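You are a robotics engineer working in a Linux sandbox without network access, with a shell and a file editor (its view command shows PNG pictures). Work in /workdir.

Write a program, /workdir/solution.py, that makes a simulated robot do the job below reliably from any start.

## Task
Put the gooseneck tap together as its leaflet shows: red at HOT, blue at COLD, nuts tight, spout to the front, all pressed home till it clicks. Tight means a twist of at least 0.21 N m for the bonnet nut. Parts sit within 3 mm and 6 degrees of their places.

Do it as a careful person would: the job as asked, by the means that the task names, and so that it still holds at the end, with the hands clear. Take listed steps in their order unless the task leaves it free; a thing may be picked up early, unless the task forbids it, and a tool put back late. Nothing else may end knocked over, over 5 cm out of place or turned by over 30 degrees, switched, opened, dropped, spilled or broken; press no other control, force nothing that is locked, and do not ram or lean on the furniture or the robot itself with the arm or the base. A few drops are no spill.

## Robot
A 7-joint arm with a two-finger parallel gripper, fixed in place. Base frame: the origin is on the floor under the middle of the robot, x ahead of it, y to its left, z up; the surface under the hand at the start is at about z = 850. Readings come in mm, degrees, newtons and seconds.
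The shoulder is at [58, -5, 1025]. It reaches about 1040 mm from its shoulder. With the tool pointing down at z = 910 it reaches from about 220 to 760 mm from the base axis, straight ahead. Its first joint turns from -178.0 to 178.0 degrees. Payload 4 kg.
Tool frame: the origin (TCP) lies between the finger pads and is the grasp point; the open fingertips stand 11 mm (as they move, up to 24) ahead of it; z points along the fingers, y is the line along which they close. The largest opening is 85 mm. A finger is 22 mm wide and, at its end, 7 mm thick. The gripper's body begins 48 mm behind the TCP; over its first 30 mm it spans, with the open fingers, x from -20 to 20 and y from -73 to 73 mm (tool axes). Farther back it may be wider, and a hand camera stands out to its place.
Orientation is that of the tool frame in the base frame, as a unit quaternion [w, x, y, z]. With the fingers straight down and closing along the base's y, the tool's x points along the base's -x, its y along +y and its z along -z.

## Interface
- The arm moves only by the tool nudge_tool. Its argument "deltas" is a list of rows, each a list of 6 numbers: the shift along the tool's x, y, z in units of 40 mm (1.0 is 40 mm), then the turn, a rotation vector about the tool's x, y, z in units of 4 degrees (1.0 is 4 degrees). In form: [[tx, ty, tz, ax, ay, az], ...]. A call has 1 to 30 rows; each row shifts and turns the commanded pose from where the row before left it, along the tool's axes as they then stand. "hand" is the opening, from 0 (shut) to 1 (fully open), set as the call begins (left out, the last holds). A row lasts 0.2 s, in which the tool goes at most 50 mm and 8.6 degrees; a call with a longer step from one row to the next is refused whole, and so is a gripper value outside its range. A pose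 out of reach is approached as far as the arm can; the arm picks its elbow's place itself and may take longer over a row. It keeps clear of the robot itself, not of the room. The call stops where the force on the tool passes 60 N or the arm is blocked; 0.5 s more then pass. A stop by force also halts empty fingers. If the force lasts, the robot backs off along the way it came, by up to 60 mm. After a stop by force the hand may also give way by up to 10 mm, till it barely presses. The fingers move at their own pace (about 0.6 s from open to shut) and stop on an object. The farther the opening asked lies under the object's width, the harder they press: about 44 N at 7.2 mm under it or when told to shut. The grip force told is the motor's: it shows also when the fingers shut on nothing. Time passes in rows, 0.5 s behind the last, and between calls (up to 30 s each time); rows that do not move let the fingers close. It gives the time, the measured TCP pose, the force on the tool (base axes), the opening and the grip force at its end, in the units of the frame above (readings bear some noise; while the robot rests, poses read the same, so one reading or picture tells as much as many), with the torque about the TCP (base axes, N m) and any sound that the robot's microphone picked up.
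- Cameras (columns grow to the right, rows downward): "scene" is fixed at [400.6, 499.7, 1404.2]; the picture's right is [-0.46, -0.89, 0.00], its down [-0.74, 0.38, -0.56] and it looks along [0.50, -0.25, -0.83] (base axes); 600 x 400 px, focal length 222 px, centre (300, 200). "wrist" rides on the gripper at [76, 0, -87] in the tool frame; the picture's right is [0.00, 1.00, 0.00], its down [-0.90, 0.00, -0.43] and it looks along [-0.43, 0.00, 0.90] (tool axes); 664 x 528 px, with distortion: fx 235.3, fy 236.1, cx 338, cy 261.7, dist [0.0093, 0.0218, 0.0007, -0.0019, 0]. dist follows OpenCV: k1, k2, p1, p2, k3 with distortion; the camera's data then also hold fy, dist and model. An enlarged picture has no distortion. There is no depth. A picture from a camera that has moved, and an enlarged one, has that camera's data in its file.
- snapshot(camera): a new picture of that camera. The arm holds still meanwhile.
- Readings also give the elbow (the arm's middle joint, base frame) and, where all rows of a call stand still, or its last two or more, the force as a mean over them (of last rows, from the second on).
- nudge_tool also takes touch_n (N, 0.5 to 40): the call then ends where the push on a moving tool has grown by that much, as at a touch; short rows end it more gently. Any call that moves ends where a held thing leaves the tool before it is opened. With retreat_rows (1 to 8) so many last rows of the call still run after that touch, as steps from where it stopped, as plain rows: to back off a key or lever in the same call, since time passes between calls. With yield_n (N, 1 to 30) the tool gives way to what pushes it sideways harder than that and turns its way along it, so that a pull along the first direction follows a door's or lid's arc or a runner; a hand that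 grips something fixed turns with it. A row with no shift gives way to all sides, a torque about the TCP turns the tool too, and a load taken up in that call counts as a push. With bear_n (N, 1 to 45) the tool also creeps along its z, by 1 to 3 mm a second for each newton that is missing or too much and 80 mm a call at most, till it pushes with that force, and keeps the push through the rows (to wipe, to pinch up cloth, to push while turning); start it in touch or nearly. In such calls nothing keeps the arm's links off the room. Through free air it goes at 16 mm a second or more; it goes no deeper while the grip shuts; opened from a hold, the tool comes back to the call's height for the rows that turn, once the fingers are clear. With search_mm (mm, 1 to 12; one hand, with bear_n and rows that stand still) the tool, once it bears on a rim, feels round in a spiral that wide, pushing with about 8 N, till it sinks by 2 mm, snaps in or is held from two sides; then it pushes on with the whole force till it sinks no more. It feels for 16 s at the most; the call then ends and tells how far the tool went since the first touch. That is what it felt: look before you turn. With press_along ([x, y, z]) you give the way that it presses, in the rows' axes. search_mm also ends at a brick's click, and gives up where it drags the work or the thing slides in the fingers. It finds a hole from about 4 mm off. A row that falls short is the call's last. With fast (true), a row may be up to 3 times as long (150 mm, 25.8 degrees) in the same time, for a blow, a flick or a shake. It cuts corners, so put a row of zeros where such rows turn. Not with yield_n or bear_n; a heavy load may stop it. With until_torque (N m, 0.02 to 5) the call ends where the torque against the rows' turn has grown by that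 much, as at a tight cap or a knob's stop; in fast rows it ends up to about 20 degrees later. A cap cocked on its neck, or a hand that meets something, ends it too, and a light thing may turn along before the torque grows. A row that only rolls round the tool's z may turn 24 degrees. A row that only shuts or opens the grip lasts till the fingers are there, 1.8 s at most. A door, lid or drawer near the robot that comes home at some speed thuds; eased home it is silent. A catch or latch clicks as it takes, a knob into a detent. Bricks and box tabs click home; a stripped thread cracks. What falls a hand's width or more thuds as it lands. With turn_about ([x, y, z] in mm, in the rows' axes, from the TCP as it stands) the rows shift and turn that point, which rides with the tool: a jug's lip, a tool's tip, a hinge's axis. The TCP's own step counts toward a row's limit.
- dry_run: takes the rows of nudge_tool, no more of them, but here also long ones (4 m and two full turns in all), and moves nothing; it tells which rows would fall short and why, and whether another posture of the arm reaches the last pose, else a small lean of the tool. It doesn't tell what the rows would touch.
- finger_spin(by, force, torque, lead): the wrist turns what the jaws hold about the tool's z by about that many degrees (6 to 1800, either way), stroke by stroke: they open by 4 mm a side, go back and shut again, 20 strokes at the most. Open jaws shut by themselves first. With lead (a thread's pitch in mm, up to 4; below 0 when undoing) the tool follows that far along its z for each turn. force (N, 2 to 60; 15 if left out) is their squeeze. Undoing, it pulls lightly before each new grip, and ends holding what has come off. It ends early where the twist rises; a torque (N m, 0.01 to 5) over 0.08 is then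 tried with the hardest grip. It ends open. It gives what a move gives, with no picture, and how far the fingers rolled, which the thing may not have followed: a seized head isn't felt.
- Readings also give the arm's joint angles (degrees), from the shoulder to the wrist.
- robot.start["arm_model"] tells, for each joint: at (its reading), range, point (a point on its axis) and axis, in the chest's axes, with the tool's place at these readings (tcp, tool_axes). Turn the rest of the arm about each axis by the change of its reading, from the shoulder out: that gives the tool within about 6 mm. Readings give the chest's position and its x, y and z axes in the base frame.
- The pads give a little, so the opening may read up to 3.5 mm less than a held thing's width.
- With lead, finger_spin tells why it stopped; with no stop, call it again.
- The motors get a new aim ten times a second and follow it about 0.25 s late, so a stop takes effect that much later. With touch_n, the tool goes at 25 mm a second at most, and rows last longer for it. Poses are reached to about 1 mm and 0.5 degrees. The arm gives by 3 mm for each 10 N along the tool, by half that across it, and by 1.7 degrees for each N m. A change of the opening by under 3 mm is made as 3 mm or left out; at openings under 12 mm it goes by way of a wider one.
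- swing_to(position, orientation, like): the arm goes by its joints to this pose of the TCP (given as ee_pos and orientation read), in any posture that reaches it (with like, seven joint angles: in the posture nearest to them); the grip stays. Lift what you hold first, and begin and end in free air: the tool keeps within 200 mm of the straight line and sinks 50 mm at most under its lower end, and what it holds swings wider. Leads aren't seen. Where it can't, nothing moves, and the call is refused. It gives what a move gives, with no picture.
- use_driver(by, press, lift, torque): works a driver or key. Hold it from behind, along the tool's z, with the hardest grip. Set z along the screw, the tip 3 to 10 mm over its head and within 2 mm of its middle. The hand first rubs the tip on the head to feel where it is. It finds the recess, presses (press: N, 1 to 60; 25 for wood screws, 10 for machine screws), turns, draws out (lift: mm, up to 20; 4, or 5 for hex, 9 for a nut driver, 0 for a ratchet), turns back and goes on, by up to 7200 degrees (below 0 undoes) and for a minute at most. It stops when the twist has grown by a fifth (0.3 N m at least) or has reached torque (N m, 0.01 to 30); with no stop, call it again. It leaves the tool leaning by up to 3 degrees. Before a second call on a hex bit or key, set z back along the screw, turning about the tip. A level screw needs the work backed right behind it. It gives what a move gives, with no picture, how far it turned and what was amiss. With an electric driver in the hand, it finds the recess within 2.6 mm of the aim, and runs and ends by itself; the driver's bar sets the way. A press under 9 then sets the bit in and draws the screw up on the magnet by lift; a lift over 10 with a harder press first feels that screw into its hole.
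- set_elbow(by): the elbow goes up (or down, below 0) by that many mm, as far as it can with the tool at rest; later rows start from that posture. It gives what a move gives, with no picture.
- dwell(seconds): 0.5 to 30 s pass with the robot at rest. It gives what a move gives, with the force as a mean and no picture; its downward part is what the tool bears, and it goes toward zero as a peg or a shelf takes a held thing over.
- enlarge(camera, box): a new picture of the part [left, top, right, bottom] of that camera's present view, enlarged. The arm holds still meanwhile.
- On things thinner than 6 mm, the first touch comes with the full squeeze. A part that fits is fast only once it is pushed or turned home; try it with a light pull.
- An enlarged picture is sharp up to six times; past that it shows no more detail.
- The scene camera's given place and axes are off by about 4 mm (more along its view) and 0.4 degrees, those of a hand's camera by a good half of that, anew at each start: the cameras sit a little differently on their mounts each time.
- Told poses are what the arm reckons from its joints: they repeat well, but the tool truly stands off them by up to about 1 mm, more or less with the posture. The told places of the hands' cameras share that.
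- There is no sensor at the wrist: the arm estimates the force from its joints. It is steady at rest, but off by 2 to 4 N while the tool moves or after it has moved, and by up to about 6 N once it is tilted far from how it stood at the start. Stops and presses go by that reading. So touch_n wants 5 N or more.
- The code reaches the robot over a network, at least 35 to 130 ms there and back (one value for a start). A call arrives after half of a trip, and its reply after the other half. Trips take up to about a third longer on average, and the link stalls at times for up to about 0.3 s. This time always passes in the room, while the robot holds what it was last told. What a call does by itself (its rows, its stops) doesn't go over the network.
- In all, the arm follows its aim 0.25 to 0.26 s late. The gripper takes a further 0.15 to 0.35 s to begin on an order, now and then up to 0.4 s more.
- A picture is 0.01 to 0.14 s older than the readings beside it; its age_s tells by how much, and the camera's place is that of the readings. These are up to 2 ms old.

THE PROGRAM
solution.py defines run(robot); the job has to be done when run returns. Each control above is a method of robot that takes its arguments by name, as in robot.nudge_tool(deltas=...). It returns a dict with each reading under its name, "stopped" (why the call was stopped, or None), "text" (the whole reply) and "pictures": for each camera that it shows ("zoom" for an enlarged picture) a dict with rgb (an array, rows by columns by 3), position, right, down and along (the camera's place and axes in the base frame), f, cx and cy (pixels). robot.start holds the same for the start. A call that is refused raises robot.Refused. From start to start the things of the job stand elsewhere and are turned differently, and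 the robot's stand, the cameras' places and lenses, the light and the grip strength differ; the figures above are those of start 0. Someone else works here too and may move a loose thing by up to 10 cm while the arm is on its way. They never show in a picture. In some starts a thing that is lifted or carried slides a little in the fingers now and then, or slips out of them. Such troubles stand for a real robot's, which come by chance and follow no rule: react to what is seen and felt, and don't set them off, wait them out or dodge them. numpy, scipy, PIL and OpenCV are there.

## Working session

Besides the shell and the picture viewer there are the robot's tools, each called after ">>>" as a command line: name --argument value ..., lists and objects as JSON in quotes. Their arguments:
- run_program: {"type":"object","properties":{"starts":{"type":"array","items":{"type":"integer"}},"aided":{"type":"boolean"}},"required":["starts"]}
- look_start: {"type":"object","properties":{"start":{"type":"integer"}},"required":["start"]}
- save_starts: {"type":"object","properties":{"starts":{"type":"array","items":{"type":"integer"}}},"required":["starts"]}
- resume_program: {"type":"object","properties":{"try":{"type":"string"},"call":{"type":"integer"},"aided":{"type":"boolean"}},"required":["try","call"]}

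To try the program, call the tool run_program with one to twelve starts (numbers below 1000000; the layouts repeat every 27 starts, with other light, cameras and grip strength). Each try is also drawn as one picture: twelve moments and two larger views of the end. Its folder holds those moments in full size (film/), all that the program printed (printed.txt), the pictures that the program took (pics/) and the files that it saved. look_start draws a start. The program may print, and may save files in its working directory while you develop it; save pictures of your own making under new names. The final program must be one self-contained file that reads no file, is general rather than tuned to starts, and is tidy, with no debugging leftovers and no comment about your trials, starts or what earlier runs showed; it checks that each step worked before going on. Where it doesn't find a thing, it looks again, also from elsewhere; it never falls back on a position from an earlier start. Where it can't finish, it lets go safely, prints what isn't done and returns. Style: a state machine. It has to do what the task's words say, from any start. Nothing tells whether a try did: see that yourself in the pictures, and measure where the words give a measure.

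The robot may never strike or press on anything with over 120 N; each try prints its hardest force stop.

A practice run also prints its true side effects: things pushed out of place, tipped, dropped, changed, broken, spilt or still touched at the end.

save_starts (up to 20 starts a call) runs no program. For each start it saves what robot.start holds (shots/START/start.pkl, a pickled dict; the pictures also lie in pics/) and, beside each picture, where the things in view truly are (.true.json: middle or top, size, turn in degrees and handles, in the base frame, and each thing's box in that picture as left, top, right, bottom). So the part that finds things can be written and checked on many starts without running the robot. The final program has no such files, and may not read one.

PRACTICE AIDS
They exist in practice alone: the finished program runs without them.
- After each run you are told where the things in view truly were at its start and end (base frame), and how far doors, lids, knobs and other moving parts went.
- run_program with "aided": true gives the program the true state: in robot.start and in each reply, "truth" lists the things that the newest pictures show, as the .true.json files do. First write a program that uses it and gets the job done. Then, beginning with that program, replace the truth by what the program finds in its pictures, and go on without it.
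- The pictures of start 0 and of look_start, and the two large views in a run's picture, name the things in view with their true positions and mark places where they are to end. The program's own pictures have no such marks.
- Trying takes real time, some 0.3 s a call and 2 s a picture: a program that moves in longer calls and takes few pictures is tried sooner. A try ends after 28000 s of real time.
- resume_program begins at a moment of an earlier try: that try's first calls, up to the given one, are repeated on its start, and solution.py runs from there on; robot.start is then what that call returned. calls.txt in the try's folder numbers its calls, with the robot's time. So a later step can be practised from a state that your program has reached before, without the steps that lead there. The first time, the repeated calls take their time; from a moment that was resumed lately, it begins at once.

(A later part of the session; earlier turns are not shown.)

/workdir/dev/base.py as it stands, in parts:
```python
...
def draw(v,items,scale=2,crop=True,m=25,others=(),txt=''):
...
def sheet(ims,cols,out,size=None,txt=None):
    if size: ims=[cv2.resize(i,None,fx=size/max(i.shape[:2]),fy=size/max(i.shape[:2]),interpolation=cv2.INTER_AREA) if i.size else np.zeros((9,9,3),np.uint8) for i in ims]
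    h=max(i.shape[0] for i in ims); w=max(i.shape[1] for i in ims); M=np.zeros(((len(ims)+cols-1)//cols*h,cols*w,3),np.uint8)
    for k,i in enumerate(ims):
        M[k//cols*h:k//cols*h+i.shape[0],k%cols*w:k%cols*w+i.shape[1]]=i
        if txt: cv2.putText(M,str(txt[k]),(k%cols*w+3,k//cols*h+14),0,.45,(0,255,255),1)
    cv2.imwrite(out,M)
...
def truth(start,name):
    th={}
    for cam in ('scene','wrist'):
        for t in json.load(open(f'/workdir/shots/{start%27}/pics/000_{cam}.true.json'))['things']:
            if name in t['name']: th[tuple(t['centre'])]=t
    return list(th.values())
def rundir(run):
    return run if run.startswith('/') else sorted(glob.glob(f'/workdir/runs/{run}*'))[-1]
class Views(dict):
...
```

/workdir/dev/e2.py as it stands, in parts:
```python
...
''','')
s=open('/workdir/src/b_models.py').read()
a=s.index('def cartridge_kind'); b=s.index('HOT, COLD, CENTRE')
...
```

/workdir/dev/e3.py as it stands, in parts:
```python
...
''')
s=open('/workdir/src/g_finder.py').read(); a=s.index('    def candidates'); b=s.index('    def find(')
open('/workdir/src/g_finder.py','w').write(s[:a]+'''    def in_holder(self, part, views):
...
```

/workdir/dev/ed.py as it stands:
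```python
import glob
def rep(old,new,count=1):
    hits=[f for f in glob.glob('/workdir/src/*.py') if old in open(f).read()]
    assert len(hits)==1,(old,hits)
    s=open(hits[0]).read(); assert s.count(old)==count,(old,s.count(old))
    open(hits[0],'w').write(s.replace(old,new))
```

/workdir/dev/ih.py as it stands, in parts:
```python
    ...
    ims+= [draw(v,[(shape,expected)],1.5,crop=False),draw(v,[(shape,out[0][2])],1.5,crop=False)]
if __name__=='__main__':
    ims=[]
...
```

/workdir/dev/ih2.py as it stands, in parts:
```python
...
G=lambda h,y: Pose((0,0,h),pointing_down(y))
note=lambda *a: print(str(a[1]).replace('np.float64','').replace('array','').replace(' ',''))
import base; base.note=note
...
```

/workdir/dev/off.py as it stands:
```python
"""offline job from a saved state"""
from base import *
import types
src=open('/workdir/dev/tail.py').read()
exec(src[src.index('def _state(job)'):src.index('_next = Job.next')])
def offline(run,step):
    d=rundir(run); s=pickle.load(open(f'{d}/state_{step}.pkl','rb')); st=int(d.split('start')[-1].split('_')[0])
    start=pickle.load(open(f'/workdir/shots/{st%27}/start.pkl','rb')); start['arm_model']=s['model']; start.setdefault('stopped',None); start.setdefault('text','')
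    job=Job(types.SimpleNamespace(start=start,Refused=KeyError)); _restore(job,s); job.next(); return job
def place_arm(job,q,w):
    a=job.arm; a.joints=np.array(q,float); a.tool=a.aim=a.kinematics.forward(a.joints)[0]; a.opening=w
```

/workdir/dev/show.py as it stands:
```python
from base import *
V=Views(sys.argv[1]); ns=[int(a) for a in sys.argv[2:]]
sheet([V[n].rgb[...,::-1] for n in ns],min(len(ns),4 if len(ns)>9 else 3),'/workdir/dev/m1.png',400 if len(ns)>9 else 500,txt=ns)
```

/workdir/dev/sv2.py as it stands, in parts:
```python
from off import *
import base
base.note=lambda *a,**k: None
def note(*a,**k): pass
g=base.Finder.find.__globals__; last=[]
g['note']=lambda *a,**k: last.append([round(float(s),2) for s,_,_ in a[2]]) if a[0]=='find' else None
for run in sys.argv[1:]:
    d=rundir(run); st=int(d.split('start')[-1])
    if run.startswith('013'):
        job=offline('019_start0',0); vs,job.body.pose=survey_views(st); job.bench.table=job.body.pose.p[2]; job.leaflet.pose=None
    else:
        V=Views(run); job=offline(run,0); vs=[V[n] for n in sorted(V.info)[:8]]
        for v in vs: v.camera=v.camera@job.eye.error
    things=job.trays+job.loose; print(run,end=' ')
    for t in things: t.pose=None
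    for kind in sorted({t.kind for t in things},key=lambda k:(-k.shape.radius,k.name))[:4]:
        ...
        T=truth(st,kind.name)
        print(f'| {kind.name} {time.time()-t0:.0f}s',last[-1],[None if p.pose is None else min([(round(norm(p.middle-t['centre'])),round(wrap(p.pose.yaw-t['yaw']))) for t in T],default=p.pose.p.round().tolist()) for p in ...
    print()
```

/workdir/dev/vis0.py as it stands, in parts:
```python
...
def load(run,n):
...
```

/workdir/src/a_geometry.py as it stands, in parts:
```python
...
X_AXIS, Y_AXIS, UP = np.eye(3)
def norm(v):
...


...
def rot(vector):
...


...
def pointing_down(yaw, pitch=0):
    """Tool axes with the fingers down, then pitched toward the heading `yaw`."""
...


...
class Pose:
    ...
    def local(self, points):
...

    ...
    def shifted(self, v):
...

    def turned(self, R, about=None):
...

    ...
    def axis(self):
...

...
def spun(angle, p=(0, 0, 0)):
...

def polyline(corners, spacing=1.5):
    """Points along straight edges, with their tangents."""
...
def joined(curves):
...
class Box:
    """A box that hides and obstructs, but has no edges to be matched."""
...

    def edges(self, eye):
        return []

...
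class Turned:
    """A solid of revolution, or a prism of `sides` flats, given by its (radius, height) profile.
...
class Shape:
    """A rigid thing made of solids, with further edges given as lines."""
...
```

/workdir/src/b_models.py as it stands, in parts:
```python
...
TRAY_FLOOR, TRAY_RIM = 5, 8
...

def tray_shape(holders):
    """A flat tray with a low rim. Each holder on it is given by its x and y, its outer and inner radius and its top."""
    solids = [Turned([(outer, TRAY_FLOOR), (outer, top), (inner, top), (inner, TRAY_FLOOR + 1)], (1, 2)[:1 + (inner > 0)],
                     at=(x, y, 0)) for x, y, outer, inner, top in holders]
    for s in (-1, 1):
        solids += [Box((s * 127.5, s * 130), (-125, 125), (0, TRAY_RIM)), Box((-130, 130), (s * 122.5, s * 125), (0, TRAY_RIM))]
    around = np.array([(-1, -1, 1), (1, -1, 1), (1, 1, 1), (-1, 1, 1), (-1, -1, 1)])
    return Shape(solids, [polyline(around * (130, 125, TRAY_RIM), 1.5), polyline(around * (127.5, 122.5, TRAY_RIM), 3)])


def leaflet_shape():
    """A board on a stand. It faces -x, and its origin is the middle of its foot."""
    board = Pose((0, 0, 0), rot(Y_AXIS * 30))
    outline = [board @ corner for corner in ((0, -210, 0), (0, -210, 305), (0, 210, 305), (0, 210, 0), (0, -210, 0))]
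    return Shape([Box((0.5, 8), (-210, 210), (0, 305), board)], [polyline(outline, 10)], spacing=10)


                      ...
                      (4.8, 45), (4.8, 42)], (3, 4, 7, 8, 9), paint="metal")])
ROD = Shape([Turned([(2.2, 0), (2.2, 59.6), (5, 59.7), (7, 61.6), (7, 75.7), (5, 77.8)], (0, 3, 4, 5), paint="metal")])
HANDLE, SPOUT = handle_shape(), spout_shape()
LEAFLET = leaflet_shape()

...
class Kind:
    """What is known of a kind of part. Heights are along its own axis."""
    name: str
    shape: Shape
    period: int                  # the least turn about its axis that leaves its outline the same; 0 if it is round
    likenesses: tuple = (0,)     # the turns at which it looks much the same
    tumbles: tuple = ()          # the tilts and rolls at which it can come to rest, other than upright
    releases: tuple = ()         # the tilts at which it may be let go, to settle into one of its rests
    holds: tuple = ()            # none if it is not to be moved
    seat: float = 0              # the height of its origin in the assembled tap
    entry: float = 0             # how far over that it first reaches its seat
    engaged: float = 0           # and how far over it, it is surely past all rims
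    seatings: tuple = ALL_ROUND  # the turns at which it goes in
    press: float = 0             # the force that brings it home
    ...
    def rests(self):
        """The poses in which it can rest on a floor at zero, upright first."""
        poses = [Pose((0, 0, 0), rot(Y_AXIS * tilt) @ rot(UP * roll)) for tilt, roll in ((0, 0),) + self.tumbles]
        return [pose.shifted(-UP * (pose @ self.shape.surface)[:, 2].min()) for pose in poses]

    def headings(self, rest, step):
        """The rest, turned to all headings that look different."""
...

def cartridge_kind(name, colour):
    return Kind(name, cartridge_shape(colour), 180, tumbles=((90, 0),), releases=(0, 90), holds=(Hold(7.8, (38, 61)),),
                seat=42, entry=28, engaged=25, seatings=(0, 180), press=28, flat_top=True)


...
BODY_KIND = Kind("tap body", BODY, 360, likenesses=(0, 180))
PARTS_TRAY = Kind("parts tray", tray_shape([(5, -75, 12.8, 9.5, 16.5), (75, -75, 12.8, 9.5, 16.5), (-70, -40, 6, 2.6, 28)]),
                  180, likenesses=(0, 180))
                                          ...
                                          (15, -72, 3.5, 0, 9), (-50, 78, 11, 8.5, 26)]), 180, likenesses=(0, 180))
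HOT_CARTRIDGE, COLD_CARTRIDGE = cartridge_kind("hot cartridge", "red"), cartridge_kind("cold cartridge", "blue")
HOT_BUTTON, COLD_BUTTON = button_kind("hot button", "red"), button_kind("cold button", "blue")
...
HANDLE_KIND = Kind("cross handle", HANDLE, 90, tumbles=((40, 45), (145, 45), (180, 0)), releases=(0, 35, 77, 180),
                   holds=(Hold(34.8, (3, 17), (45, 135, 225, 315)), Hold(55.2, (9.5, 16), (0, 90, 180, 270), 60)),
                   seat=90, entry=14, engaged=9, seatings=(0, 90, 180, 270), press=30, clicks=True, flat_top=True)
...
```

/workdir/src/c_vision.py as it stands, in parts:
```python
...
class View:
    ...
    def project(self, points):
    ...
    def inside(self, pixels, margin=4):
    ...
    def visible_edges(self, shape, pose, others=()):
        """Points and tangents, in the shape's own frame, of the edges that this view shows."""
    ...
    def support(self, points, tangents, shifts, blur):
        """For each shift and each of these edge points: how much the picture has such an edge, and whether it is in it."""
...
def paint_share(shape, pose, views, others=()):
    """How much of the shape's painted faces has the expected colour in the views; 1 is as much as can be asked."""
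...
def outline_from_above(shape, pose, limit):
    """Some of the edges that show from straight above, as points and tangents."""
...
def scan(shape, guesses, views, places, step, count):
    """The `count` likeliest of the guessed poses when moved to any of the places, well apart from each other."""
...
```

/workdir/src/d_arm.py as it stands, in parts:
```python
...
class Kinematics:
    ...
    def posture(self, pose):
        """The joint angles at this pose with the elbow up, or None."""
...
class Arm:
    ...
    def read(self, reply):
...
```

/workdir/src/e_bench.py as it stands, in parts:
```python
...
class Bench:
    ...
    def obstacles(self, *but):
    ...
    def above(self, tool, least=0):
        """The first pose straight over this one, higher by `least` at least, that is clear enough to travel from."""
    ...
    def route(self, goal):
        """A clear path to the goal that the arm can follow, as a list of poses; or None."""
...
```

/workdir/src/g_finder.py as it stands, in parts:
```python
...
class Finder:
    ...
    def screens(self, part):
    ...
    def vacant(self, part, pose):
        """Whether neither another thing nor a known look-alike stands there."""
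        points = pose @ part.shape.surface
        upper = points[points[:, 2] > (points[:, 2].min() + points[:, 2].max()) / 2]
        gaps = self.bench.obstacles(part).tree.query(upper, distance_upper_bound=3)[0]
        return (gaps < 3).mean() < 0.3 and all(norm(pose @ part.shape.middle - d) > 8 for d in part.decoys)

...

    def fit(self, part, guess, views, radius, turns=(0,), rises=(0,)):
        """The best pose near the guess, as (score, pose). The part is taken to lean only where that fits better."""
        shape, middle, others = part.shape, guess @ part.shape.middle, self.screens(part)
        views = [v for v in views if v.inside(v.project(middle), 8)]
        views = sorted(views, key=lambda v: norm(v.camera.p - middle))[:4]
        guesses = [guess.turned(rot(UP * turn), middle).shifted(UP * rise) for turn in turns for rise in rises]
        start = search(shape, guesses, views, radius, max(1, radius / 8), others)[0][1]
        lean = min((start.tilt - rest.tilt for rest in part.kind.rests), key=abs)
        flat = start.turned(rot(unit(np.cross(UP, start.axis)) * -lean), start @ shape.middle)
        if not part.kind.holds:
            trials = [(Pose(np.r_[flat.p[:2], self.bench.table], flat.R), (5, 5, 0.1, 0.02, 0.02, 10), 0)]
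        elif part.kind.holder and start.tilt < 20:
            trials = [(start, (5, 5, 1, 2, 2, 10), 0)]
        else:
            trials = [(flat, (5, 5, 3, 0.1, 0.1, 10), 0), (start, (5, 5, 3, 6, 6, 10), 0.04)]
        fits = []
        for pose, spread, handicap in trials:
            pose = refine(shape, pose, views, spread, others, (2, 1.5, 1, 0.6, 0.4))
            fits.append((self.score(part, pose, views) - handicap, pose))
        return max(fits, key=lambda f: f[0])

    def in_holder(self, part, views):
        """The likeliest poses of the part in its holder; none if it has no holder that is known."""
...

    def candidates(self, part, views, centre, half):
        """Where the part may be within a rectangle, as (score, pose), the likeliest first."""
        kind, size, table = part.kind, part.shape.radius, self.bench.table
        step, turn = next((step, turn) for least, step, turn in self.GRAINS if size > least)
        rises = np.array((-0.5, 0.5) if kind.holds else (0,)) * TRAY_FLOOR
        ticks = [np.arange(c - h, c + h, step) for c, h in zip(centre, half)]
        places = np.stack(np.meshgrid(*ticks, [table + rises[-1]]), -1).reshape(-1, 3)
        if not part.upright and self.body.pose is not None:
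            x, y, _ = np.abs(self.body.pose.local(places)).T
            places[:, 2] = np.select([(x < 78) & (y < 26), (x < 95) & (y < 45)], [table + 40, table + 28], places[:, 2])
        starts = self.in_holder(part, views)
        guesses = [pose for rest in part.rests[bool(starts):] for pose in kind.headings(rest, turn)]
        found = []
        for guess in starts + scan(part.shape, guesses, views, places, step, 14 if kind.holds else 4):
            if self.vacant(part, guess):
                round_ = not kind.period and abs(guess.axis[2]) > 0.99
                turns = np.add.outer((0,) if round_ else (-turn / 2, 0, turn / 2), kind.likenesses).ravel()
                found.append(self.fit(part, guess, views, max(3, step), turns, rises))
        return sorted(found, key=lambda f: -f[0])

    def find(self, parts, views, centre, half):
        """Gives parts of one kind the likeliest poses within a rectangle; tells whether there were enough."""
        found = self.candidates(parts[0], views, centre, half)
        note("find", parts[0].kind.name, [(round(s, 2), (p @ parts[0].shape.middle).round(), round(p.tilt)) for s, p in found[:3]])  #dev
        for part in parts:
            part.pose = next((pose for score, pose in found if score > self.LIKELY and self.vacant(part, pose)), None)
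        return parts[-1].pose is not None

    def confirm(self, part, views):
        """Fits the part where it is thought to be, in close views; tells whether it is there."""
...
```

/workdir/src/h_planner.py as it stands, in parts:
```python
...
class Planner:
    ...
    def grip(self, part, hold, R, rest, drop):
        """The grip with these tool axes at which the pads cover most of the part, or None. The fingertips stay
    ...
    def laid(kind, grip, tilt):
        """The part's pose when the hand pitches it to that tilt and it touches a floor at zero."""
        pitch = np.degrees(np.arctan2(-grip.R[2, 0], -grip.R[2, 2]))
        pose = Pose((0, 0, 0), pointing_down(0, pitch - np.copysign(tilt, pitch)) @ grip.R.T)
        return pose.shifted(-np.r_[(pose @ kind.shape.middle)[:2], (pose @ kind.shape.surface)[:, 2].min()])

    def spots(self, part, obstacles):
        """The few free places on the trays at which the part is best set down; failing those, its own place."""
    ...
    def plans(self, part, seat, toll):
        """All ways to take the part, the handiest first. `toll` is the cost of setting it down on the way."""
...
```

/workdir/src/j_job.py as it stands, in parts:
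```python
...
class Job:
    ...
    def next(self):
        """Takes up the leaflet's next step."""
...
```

```bash
cd /workdir/dev; cat > e5.py <<'EOF'
from ed import rep
s=open('/workdir/src/b_models.py').read(); a=s.index('def tray_shape'); b=s.index('def leaflet_shape')
s=s[:a]+'''def rim_shape():
    walls = [Box((s * 127.5, s * 130), (-125, 125), (0, TRAY_RIM)) for s in (-1, 1)]
    walls += [Box((-130, 130), (s * 122.5, s * 125), (0, TRAY_RIM)) for s in (-1, 1)]
    around = np.array([(-1, -1, 1), (1, -1, 1), (1, 1, 1), (-1, 1, 1), (-1, -1, 1)])
    return Shape(walls, [polyline(around * (130, 125, TRAY_RIM), 3)])


'''+s[b:]
a=s.index('PARTS_TRAY = '); b=s.index('HOT_CARTRIDGE, COLD_CARTRIDGE =')
s=s[:a]+'''PARTS_TRAY = tray_kind("parts tray", [(5, -75, 12.8, 9.5, 16.5), (75, -75, 12.8, 9.5, 16.5), (-70, -40, 6, 2.6, 28)])
TRIM_TRAY = tray_kind("trim tray", [(-80, 10, 8.7, 5.5, 11), (-20, 10, 8.7, 5.5, 11), (-75, -72, 3.5, 0, 9),
                                    (15, -72, 3.5, 0, 9), (-50, 78, 11, 8.5, 26)])
'''+s[b:]
s=s.replace('''def cartridge_kind(''','''def tray_kind(name, holders):
    """Each holder on the tray is given by its x and y, its outer and inner radius, and the height of its top."""
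    solids = [Turned([(outer, TRAY_FLOOR), (outer, top), (inner, top), (inner, TRAY_FLOOR + 1)],
                     (1, 2) if inner else (1,), at=(x, y, 0)) for x, y, outer, inner, top in holders]
    return Kind(name, Shape(RIM.solids + solids, RIM.lines), 180, sketch=RIM, likenesses=(0, 90, 180, 270))


def cartridge_kind(''').replace("LEAFLET = leaflet_shape()","LEAFLET, RIM = leaflet_shape(), rim_shape()")
s=s.replace('''    likenesses: tuple''','''    sketch: Shape = None         # a simpler shape to look for at first
    likenesses: tuple''')
open('/workdir/src/b_models.py','w').write(s)
rep('''scan(part.shape, guesses, views, places, step, 14 if kind.holds else 4):''','''scan(kind.sketch or part.shape, guesses, views, places, step, 14 if kind.holds else 4):''')
rep('''                turns = np.add.outer((0,) if round_ else (-turn / 2, 0, turn / 2), kind.likenesses).ravel()
                found.append(self.fit(part, guess, views, max(3, step), turns, rises))
''','''                turns = np.array((0,) if round_ else (-turn / 2, 0, turn / 2))
                found += [self.fit(part, guess, views, max(3, step), turns + alike, rises) for alike in kind.likenesses]
''')
EOF
python3 e5.py; (python3 sv2.py 019_start0 019_start14 013_start10 013_start18 013_start2 > o1.txt 2>&1 &); python3 sv2.py 019_start26 019_start23 013_start20 013_start22 013_start6 013_start9 > o2.txt 2>&1;  while pgrep -f sv2.py >/dev/null; do sleep 2; done; cat o1.txt o2.txt
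```

```text
019_start0 | parts tray 19s [0.84, 0.5, 0.47] [[500.0, 491.0, 850.0]] | trim tray 20s [0.7, 0.47, 0.47] [(0, 0)] | spout 6s [0.61, 0.61] [(3, 1)] | pull rod 0s [0.68] [(4, 0)] 
019_start14 | parts tray 19s [0.86, 0.47, 0.42] [(2, 0)] | trim tray 19s [0.6, 0.53, 0.43] [[501.0, -160.0, 849.0]] | spout 6s [0.67, 0.66] [(3, 0)] | pull rod 0s [0.65] [(1, 0)] 
013_start10 | parts tray 17s [0.86, 0.47, 0.46] [[604.0, 444.0, 850.0]] | trim tray 19s [0.69, 0.49, 0.39] [(1, 0)] | spout 5s [0.73, 0.53] [(1, 0)] | pull rod 0s [0.61] [(2, 0)] 
013_start18 | parts tray 23s [0.82, 0.47, 0.44] [[549.0, 391.0, 850.0]] | trim tray 22s [0.69, 0.47, 0.44] [(1, 0)] | spout 5s [0.76, 0.75] [(2, 1)] | pull rod 0s [0.65] [(2, 0)] 
013_start2 | parts tray 15s [0.89, 0.45, 0.43] [[567.0, 491.0, 850.0]] | trim tray 16s [0.64, 0.47, 0.43] [(1, 0)] | spout 5s [0.66, 0.43] [(1, 0)] | pull rod 0s [0.77] [(3, 0)] 
019_start26 | parts tray 20s [0.88, 0.46, 0.45] [[567.0, 491.0, 850.0]] | trim tray 21s [0.65, 0.48, 0.42] [(1, 0)] | spout 7s [0.62, 0.62] [(1, 0)] | pull rod 0s [0.66] [(3, 0)] 
019_start23 | parts tray 18s [0.8, 0.46, 0.39] [(1, 0)] | trim tray 19s [0.56, 0.48, 0.41] [[501.0, -160.0, 849.0]] | spout 6s [0.58, 0.58] [(3, 0)] | pull rod 0s [0.56] [(1, 0)] 
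013_start20 | parts tray 15s [0.85, 0.51, 0.42] [(1, 0)] | trim tray 16s [0.69, 0.45, 0.39] [[504.0, -116.0, 849.0]] | spout 6s [0.71, 0.71] [(2, 0)] | pull rod 0s [0.68] [(4, 0)] 
013_start22 | parts tray 24s [0.47, 0.45, 0.35] [[498.0, -213.0, 850.0]] | trim tray 26s [0.71, 0.47, 0.37] [(3, 0)] | spout 8s [0.68, 0.68] [(3, 0)] | pull rod 0s [0.0] [None] 
013_start6 | parts tray 15s [0.85, 0.47, 0.41] [(0, 0)] | trim tray 16s [0.67, 0.51, 0.42] [[546.0, -161.0, 850.0]] | spout 5s [0.69, 0.69] [(1, 0)] | pull rod 0s [0.66] [[529.0, 522.0, 853.0]] 
013_start9 | parts tray 15s [0.81, 0.45, 0.44] [[556.0, 313.0, 850.0]] | trim tray 19s [0.69, 0.48, 0.44] [(1, 0)] | spout 5s [0.68, 0.4] [(2, 0)] | pull rod 0s [0.69] [(1, 0)] 
```

```bash
cd /workdir/dev; python3 sv2.py 014_start22; python3 show.py 013_start22 $(python3 -c "
from base import *
V=Views('013_start22'); print(*sorted(V.info)[4:10])")
```

```text
014_start22 | parts tray 17s [0.83, 0.49, 0.47] [[499.0, 390.0, 850.0]] | trim tray 16s [0.72, 0.49, 0.46] [(0, 0)] | spout 5s [0.77, 0.77] [(2, 0)] | pull rod 0s [0.65] [(2, 0)] 
```

View /workdir/dev/m1.png

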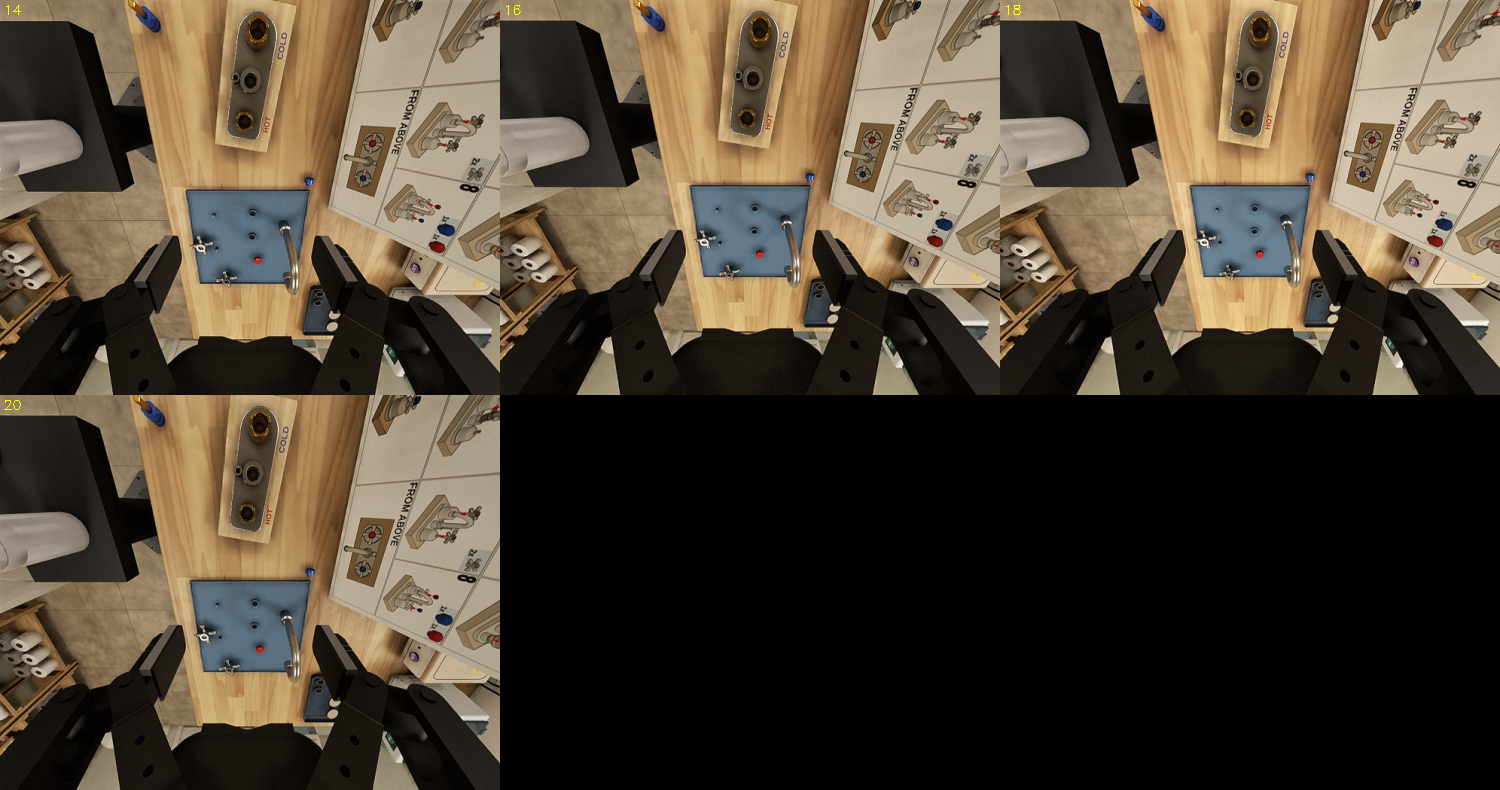

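```bash
cd /workdir/dev; cat > e6.py <<'EOF'
from ed import rep
rep('''        guesses = [pose for rest in part.rests[bool(starts):] for pose in kind.headings(rest, turn)]
''','''        guesses = [] if starts and part.upright else [pose for rest in part.rests for pose in kind.headings(rest, turn)]
''')
rep('''        for part in parts:
            part.pose = next((pose for score, pose in found if score > self.LIKELY and self.vacant(part, pose)), None)
''','''        least = self.SURE if parts[0].kind.sketch else self.LIKELY
        for part in parts:
            part.pose = next((pose for score, pose in found if score > least and self.vacant(part, pose)), None)
''')
rep('''    FOUND = 0.3     # the least score of a fit that is believed
''','''    SURE = 0.5      # the least score of a fit that no look-alike reaches
    FOUND = 0.3     # of one that is believed
''')
rep('''        astray = [(part, centre, half)]
''','''        astray = [(thing, centre, half) for thing in [part] + self.trays if thing is part or thing.pose is None]
''')
EOF
python3 e6.py; cat > t5.py <<'EOF'
from off import *
def with_trays(run,step):
    job=offline(run,step); V=Views(run); vs=[V[n] for n in sorted(V.info)[:8]]
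    for v in vs: v.camera=v.camera@job.eye.error
    for t in job.trays: job.finder.find([t],vs,*job.WHOLE_BENCH)
    d=rundir(run); s=pickle.load(open(f'{d}/state_{step}.pkl','rb')); s['trays']=[(t.pose.p,t.pose.R) for t in job.trays]; pickle.dump(s,open(f'{d}/state_{step}.pkl','wb'))
    return job,V
if __name__=='__main__':
    job,V=with_trays('019_start14',6); part=job.part; part.upright=False
    part.pose=Pose((470,375,850)); t=time.time(); job.finder.confirm(part,[V[231],V[233]]); print(time.time()-t)
    job.finder.find([part],[V[310],V[312]],(464,350),(135,135)); print(time.time()-t)
    job.finder.confirm(part,[V[347],V[349]])
    for p in job.planner.plans(part,job.seat,50)[:5]: print(round(p.cost),p.release,round(180-p.grip.tilt),round(180-(part.pose@p.grip).tilt),p.opening)
    print(job.planner.spots(part,job.bench.obstacles(part)))
EOF
python3 t5.py | sed 's/np.float64//g; s/array//g'
```

```text
find parts tray [((0.87), ([502., 441., 863.]), 0), ((0.47), ([503., 441., 863.]), 0), ((0.42), ([497., 437., 863.]), 0)]
find trim tray [((0.67), ([ 501., -160.,  862.]), 0), ((0.53), ([503., 441., 862.]), 0), ((0.43), ([503., 441., 862.]), 0)]
confirm pull rod 0.25 [460.5 353.5 856.6] -90.6 85.5 
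6.3986804485321045
find pull rod [((0.71), ([466., 389., 858.]), 85), ((0.31), ([597., 314., 861.]), 86), ((0.3), ([421., 311., 859.]), 85)]
12.517748594284058
confirm pull rod 0.54 [465.2 389.4 859.4] -91.2 85.5 
168 None 36 49 27
[([513.85, 381.12, 853.76]), ([582.89, 422.47, 853.74])]
```

```bash
cd /workdir/dev; cat > t6.py <<'EOF'
from off import *
job=offline('019_start14',6); V=Views('019_start14'); part=job.part; part.upright=False; part.pose=None
vs=[V[231],V[233]]; print(vs[0].point,vs[0].size,vs[0].f)
for s,p in job.finder.candidates(part,vs,(460,353),(45,45)): print(round(s,2),(p@part.shape.middle).round(),round(p.yaw),round(p.tilt))
part.pose=Pose((470,375,850)); s,p=job.finder.fit(part,part.pose,vs,8); print(s,p@part.shape.middle)
EOF
python3 t6.py
```

```text
[469.68 391.9  887.64] [664 524] 1093.3
0.44 [496. 313. 858.] -3 86
0.25 [460. 353. 856.] -91 86
0.22 [468. 408. 861.] 87 85
0.13 [431. 312. 859.] -183 86
0.09 [506. 309. 851.] 0 91
0.09 [442. 312. 860.] -179 85
0.08 [466. 394. 859.] 85 86
0.08 [470. 415. 858.] 90 86
0.06 [472. 356. 860.] -85 85
0.06 [425. 310. 852.] -179 86
0.0 [449. 507. 890.] -89 0
0.0 [452. 391. 894.] 0 2
-0.02 [463. 404. 852.] 85 86
-0.04 [514. 314. 854.] 8 85
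-0.15 [470. 385. 858.] 85 82
0.04200762750831812 [464.   379.85 888.32]
```

```bash
cd /workdir/dev; cat > e7.py <<'EOF'
from ed import rep
s=open('/workdir/src/g_finder.py').read(); a=s.index('    def candidates'); b=s.index('    def find(')
open('/workdir/src/g_finder.py','w').write(s[:a]+'''    def floor(self, part, centre, half, step):
        """A grid of places on which the part may rest: on the table, the trays or the tap body."""
        ticks = [np.arange(c - h, c + h, step) for c, h in zip(centre, half)]
        places = np.stack(np.meshgrid(*ticks, [self.bench.table]), -1).reshape(-1, 3)
        levels = [(tray, 130, 125, TRAY_FLOOR) for tray in self.bench.trays.values() if part.kind.holds]
        levels += [] if part.upright else [(self.body, 95, 45, 28), (self.body, 78, 26, 40)]
        for thing, length, width, height in levels:
            if thing.pose is not None:
                places[(np.abs(thing.pose.local(places))[:, :2] < (length, width)).all(1), 2] = self.bench.table + height
        return places

    def candidates(self, part, views, centre, half):
        """Where the part may be within a rectangle, as (score, pose), the likeliest first."""
        kind, starts, found = part.kind, self.in_holder(part, views), []
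        step, turn = next((step, turn) for least, step, turn in self.GRAINS if part.shape.radius > least)
        if not (starts and part.upright):
            guesses = [pose for rest in part.rests for pose in kind.headings(rest, turn)]
            starts += scan(kind.sketch or part.shape, guesses, views, self.floor(part, centre, half, step), step,
                           14 if kind.holds else 4)
        for start in starts:
            if self.vacant(part, start):
                round_ = not kind.period and abs(start.axis[2]) > 0.99
                turns = np.array((0,) if round_ else (-turn / 2, 0, turn / 2))
                found += [self.fit(part, start, views, max(3, step), turns + alike) for alike in kind.likenesses]
        return sorted((f for f in found if self.vacant(part, f[1])), key=lambda f: -f[0])

'''+s[b:])
rep("def fit(self, part, guess, views, radius, turns=(0,), rises=(0,)):","def fit(self, part, guess, views, radius, turns=(0,)):")
rep("guesses = [guess.turned(rot(UP * turn), middle).shifted(UP * rise) for turn in turns for rise in rises]","guesses = [guess.turned(rot(UP * turn), middle) for turn in turns]")
EOF
python3 e7.py; python3 t6.py | head -5; cat > sv.py <<'EOF'
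from off import *
import base
g=base.Finder.find.__globals__; last=[]
g['note']=lambda *a,**k: last.append([(round(float(s),2),t) for s,_,t in a[2]]) if a[0]=='find' else None
for run in sys.argv[1:]:
    V=Views(run); d=rundir(run); st=int(d.split('start')[-1]); job=offline(run,0); vs=[V[n] for n in sorted(V.info)[:8]]; print(run)
    for v in vs: v.camera=v.camera@job.eye.error
    things=job.trays+job.loose
    for t in things: t.pose=None
    for kind in sorted({t.kind for t in things},key=lambda k:(-k.shape.radius,k.name)):
        t0=time.time(); P=[t for t in things if t.kind is kind]; job.finder.find(P,vs,*job.WHOLE_BENCH)
        T=truth(st,kind.name)
        if kind.holds and not kind.holder: print(' ',kind.name,last[-1],f'{time.time()-t0:.0f}s',[None if p.pose is None else round(min([norm(p.middle-t['centre']) for t in T],default=-1)) for p in P],[t['tilt'] for t in T],flush=True)
EOF
(python3 sv.py 019_start0 019_start14 > o1.txt 2>&1 &); python3 sv.py 019_start26 019_start23 > o2.txt 2>&1;  while pgrep -f sv.py >/dev/null; do sleep 2; done; cat o1.txt o2.txt
```

```text
[469.68 391.9  887.64] [664 524] 1093.3
0.38 [468. 350. 894.] 0 1
0.25 [470. 398. 894.] 0 0
0.25 [460. 353. 856.] -91 86
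0.19 [467. 408. 859.] 86 86
019_start0
  bell cover [(0.76, 0), (0.73, 3), (0.3, 0)] 5s [2, 1] [0, 0]
  cold cartridge [(0.51, 0), (0.27, 4), (0.21, 0)] 5s [1] [0]
  hot cartridge [(0.6, 0), (0.0, 0), (0.0, 0)] 3s [1] [0]
  cross handle [(0.64, 8), (0.6, 0), (0.48, 7)] 9s [621, 1] [1, 6]
  bonnet nut [(0.86, 0), (0.86, 0), (0.35, 0)] 8s [2, 3] [0, 0]
  cold button [(0.53, 0), (0.49, 180), (0.37, 90)] 7s [3] [90]
  hot button [(0.51, 180), (0.37, 90), (0.33, 10)] 11s [-1] []
019_start14
  bell cover [(0.75, 3), (0.74, 3), (0.28, 0)] 6s [3, 2] [0, 0]
  cold cartridge [(0.56, 0), (0.35, 0), (0.11, 0)] 4s [2] [0]
  hot cartridge [(0.56, 0), (0.22, 3), (0.18, 0)] 4s [1] [0]
  cross handle [(0.57, 0), (0.37, 0), (0.24, 0)] 10s [1, 2] [6, 0]
  bonnet nut [(0.87, 0), (0.86, 0), (0.37, 0)] 8s [3, 3] [0, 0]
  cold button [(0.76, 0), (0.65, 180), (0.01, 0)] 13s [1] [0]
  hot button [(0.64, 90), (0.63, 90), (0.56, 180)] 12s [2] [90]
019_start26
  bell cover [(0.76, 3), (0.76, 4), (0.29, 0)] 6s [1, 1] [0, 0]
  cold cartridge [(0.62, 0), (0.28, 0), (0.26, 0)] 7s [1] [0]
  hot cartridge [(0.43, 0), (0.14, 0), (0.11, 0)] 4s [1] [0]
  cross handle [(0.57, 0), (0.57, 0), (0.56, 0)] 10s [1, 584] [0, 0]
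  bonnet nut [(0.88, 0), (0.88, 0), (0.42, 0)] 9s [1, 1] [0, 0]
  cold button [(0.72, 0), (0.6, 180), (0.33, 180)] 11s [1] [6]
  hot button [(0.38, 180), (0.36, 90), (0.36, 90)] 6s [3] [90]
019_start23
  bell cover [(0.69, 3), (0.64, 3), (0.32, 0)] 6s [0, 0] [0, 0]
  cold cartridge [(0.45, 0), (0.31, 0), (0.13, 0)] 3s [2] [0]
  hot cartridge [(0.42, 0), (0.32, 0), (0.11, 2)] 3s [1] [0]
  cross handle [(0.61, 0), (0.45, 7), (0.35, 0)] 11s [1, 0] [6, 0]
  bonnet nut [(0.85, 0), (0.84, 0), (0.38, 0)] 10s [3, 4] [0, 0]
  cold button [(0.52, 180), (0.47, 10), (0.09, 90)] 10s [2] [180]
  hot button [(0.81, 0), (0.71, 180), (0.48, 90)] 10s [1] [0]
```

```bash
cd /workdir/dev; cat > t7.py <<'EOF'
from off import *
job=offline('019_start14',6); V=Views('019_start14'); part=job.part; part.upright=False; part.pose=None
vs=[V[231],V[233]]
true=spun(-91.5,(0,0,0))@part.kind.rests[1]; true=true.shifted(np.array([466,389,0])-np.r_[(true@ROD.middle)[:2],-855]); s,true=job.finder.fit(part,true,vs,3); print(s,true@ROD.middle,true.yaw,true.tilt,true.p)
pts,tan=outline_from_above(ROD,true,56)
for v in vs: print(v.support(pts,tan,np.zeros((1,3)),1.25)[0].mean(), v.support(pts,tan,np.zeros((1,3)),.6)[0].mean())
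for p in scan(ROD,part.kind.headings(part.kind.rests[1],10),vs,job.finder.floor(part,(460,353),(45,45),2.5),2.5,5): print(p@ROD.middle,p.yaw)
ims=[draw(v,[(ROD,true)]) for v in vs]
run='019_start0'; V=Views(run); job=offline(run,0); vs=[V[n] for n in sorted(V.info)[:8]]
for v in vs: v.camera=v.camera@job.eye.error
for t in job.trays: job.finder.find([t],vs,*job.WHOLE_BENCH)
H=[p for p in job.loose if p.kind is HANDLE_KIND]
for p in job.loose:
    if p.shape.radius<=HANDLE.radius: p.pose=None
s,p=job.finder.candidates(H[0],vs,*job.WHOLE_BENCH)[0]; print(s,p.p)
ims+=[draw(v,[(HANDLE,p)],4,others=job.finder.screens(H[0]),m=90) for v in vs if v.inside(v.project(p.p))]
sheet(ims,3,'m1.png',450)
EOF
python3 t7.py | grep -v ^find
```

```text
0.6312889058999345 [466.25 389.21 859.03] -92.1832469391088 85.48490841643395 [467.73 427.97 855.97]
0.5660440524758379 0.5552587304769275
0.5996028175106762 0.6151444104158248
[470.   409.28 858.99] 90.0
[470.   399.28 858.99] 90.0
[471.73 386.19 858.99] 80.0
[506.28 315.5  858.99] 0.0
[470.   354.22 858.99] -90.00000000000001
0.4567136521708725 [571.78 509.8  860.  ]
```

View /workdir/dev/m1.png

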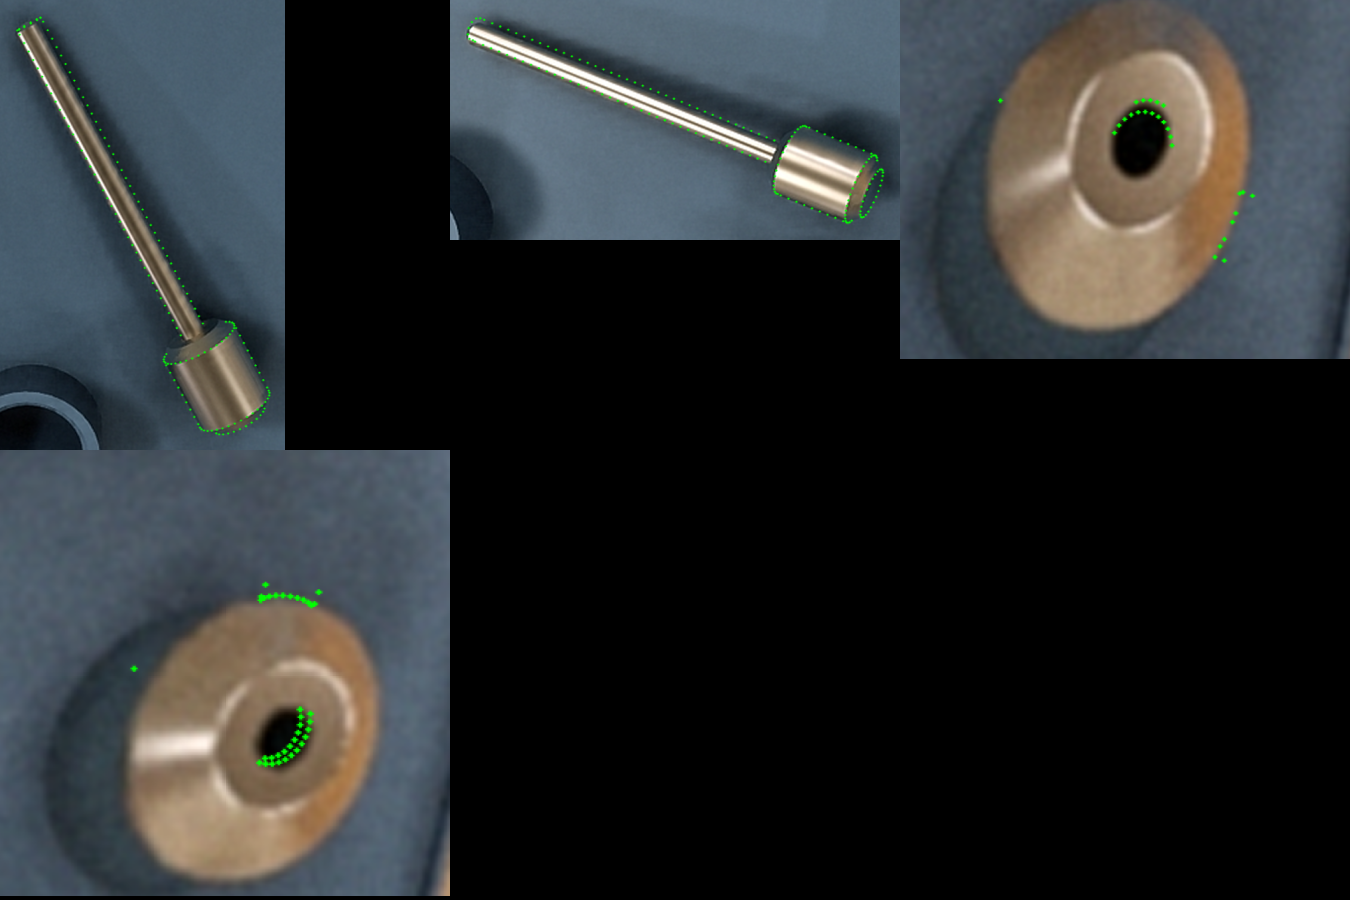

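```bash
cd /workdir/dev; cat > e8.py <<'EOF'
from ed import rep
rep('''        """The poses in which it can rest on a floor at zero, upright first."""
        poses = [Pose((0, 0, 0), rot(Y_AXIS * tilt) @ rot(UP * roll)) for tilt, roll in ((0, 0),) + self.tumbles]
        return [pose.shifted(-UP * (pose @ self.shape.surface)[:, 2].min()) for pose in poses]
''','''        """The poses in which it can rest, upright first."""
        return [self.shape.resting(rot(Y_AXIS * tilt) @ rot(UP * roll)) for tilt, roll in ((0, 0),) + self.tumbles]
''')
rep('''    def edges(self, eye):
        return joined(''','''    def resting(self, R):
        """Its pose when it is turned so, with its middle over the origin and its lowest point at zero."""
        return Pose(-np.r_[(R @ self.middle)[:2], (self.surface @ R[2]).min()], R)

    def edges(self, eye):
        return joined(''')
rep('''        pose = Pose((0, 0, 0), pointing_down(0, pitch - np.copysign(tilt, pitch)) @ grip.R.T)
        return pose.shifted(-np.r_[(pose @ kind.shape.middle)[:2], (pose @ kind.shape.surface)[:, 2].min()])
''','''        return kind.shape.resting(pointing_down(0, pitch - np.copysign(tilt, pitch)) @ grip.R.T)
''')
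rep('''        """Whether neither another thing nor a known look-alike stands there."""''','''        """Whether no other thing stands there or just over it, nor a known look-alike."""''')
rep('''        gaps = self.bench.obstacles(part).tree.query(upper, distance_upper_bound=3)[0]
''','''        over = upper[:, None] + np.outer(range(0, 40, 4), UP)
        gaps = self.bench.obstacles(part).tree.query(over, distance_upper_bound=3)[0].min(1)
''')
rep("(2.2, 0), (2.2, 59.6)","(2.1, 0), (2.1, 59.6)")
EOF
python3 e8.py; python3 t6.py | head -4; python3 sv.py 019_start0 019_start26 | grep -E "handle|button" & cat > p3.py <<'EOF'
from t5 import *
def show(job,part):
    t=time.time(); plans=job.planner.plans(part,job.seat,50); print(len(plans),time.time()-t)
    for p in plans[:3]:
        tool=part.pose@p.grip; print(round(p.cost),p.release,round(180-p.grip.tilt),round(180-tool.tilt),round(tool.yaw),job.arm.kinematics.posture(tool).round(), job.bench.route(job.bench.above(tool)) is not None)
job,V=with_trays('019_start26',4); place_arm(job,[44,45,0,60,0,75,0],57)
job.loose[3].pose=job.trays[1].pose@Pose((-50,78,5),rot(UP*90)); show(job,job.part); job.part.pose=None; show(job,job.loose[1])
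job,V=with_trays('019_start0',10); place_arm(job,[0,25,0,80,0,75,0],31); job.part.pose=Pose((592,-76,870),rot(Y_AXIS*180)); show(job,job.part)
EOF
python3 p3.py | grep -v ^find; wait
```

```text
[469.68 391.9  887.64] [664 524] 1093.3
0.69 [466. 389. 859.] -92 85
0.47 [495. 312. 855.] -1 86
0.39 [491. 314. 858.] -189 85
7 4.6621057987213135
126 0 42 41 -80 [ 32.  62.   0.  48. -44.  63.  86.] True
126 0 48 47 -80 [ 30.  61.   0.  53. -53.  61.  94.] True
127 0 42 41 -260 [ 32.  62.   0.  48. -44.  63. -94.] True
12 2.025852918624878
76 0 36 36 -160 [ 50.  60.   0.  51.  27.  41. -46.] True
79 0 36 36 20 [ 50.  60.   0.  51.  27.  41. 134.] True
84 0 36 36 -140 [44. 56.  0. 58.  5. 30. -8.] True
4 2.3998796939849854
168 90 135 45 -240 [  16.   37.    0.  108.   69.   47. -131.] True
169 90 135 45 -60 [ 16.  37.   0. 108.  69.  47.  49.] True
181 90 135 45 -220 [  11.   32.    0.  121.   98.   34. -141.] True
  cross handle [(0.6, 0), (0.39, 0), (0.27, 0)] 9s [1, 1] [1, 6]
  cold button [(0.53, 0), (0.49, 180), (0.4, 90)] 5s [3] [90]
  hot button [(0.51, 180), (0.33, 10), (0.2, 90)] 4s [-1] []
  cross handle [(0.57, 0), (0.56, 0), (0.27, 0)] 8s [1, 1] [0, 0]
  cold button [(0.72, 0), (0.6, 180), (0.33, 180)] 4s [1] [6]
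  hot button [(0.38, 180), (0.36, 90), (0.35, 90)] 3s [3] [90]
```

```bash
cd /workdir/dev; cat > t8.py <<'EOF'
from off import *
job=offline('019_start14',6); V=Views('019_start14'); part=job.part; part.upright=False; part.pose=None
job.finder.vacant=lambda *a: True
ims=[]
for ns,c,h in (((231,233),(460,353),45),((310,312),(464,350),135),((314,316),(382,347),45)):
    vs=[V[n] for n in ns]
    for s,p in job.finder.candidates(part,vs,c,(h,h))[:4]:
        out=[]
        for v in vs:
            pts,tan=v.visible_edges(ROD,p)
            if len(pts):
                sup=v.support(p@pts,tan@p.R.T,np.zeros((1,3)),.2)[0][0]; ax=np.abs(tan[:,2])>.9
                out.append([round(float(sup[m].mean()),2) if m.any() else None for m in (ax&(pts[:,2]<59),ax&(pts[:,2]>59),~ax&(pts[:,2]>59),~ax&(pts[:,2]<59))])
        print(ns,round(s,2),(p@ROD.middle).round(),out, round(paint_share(ROD,p,vs),2))
        if s>.35: ims.append(draw(vs[0],[(ROD,p)],3))
sheet([i for i in ims if i.size],4,'m1.png',330)
EOF
python3 t8.py
```

```text
(231, 233) 0.69 [466. 389. 859.] [[0.82, 0.63, 0.45, 0.44], [0.6, 0.82, 0.49, 0.41]] 3.05
(231, 233) 0.47 [495. 312. 855.] [[0.42, 0.03, -0.28, 0.42], [0.47, None, None, -0.03]] 1.06
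(231, 233) 0.39 [491. 314. 858.] [[0.53, 0.1, 0.19, None], [0.11, 0.13, -0.05, None]] 0.54
(231, 233) 0.25 [470. 398. 894.] [[0.31, 0.21, 0.15, 0.19], [-0.06, 0.26, 0.36, 0.17]] 1.09
(310, 312) 0.74 [466. 389. 859.] [[0.78, 0.61, 0.43, 0.55], [0.86, 0.77, 0.37, 0.41]] 3.07
(310, 312) 0.35 [418. 311. 851.] [[0.61, 0.31, 0.24, -0.3], [0.59, 0.25, 0.18, -0.34]] 1.65
(310, 312) 0.33 [592. 315. 852.] [[0.65, 0.29, 0.17, -0.31], [0.56, 0.32, 0.11, -0.4]] 1.37
(310, 312) 0.24 [403. 307. 854.] [[0.72, -0.14, 0.1, -0.31], [0.64, -0.25, 0.09, -0.25]] 4.15
(314, 316) 0.28 [382. 332. 854.] [[0.6, -0.08, 0.04, -0.43], [0.68, -0.05, 0.11, -0.27]] 1.96
(314, 316) 0.25 [392. 306. 856.] [[0.58, -0.04, 0.11, -0.26], [0.66, -0.04, 0.04, 0.14]] 4.62
(314, 316) 0.18 [401. 305. 853.] [[0.73, -0.05, 0.05, -0.33], [0.78, -0.1, 0.04, 0.15]] 4.45
(314, 316) 0.15 [421. 309. 857.] [[0.44, None, -0.25, 0.46], [0.46, 0.58, 0.07, 0.17]] 1.83
```

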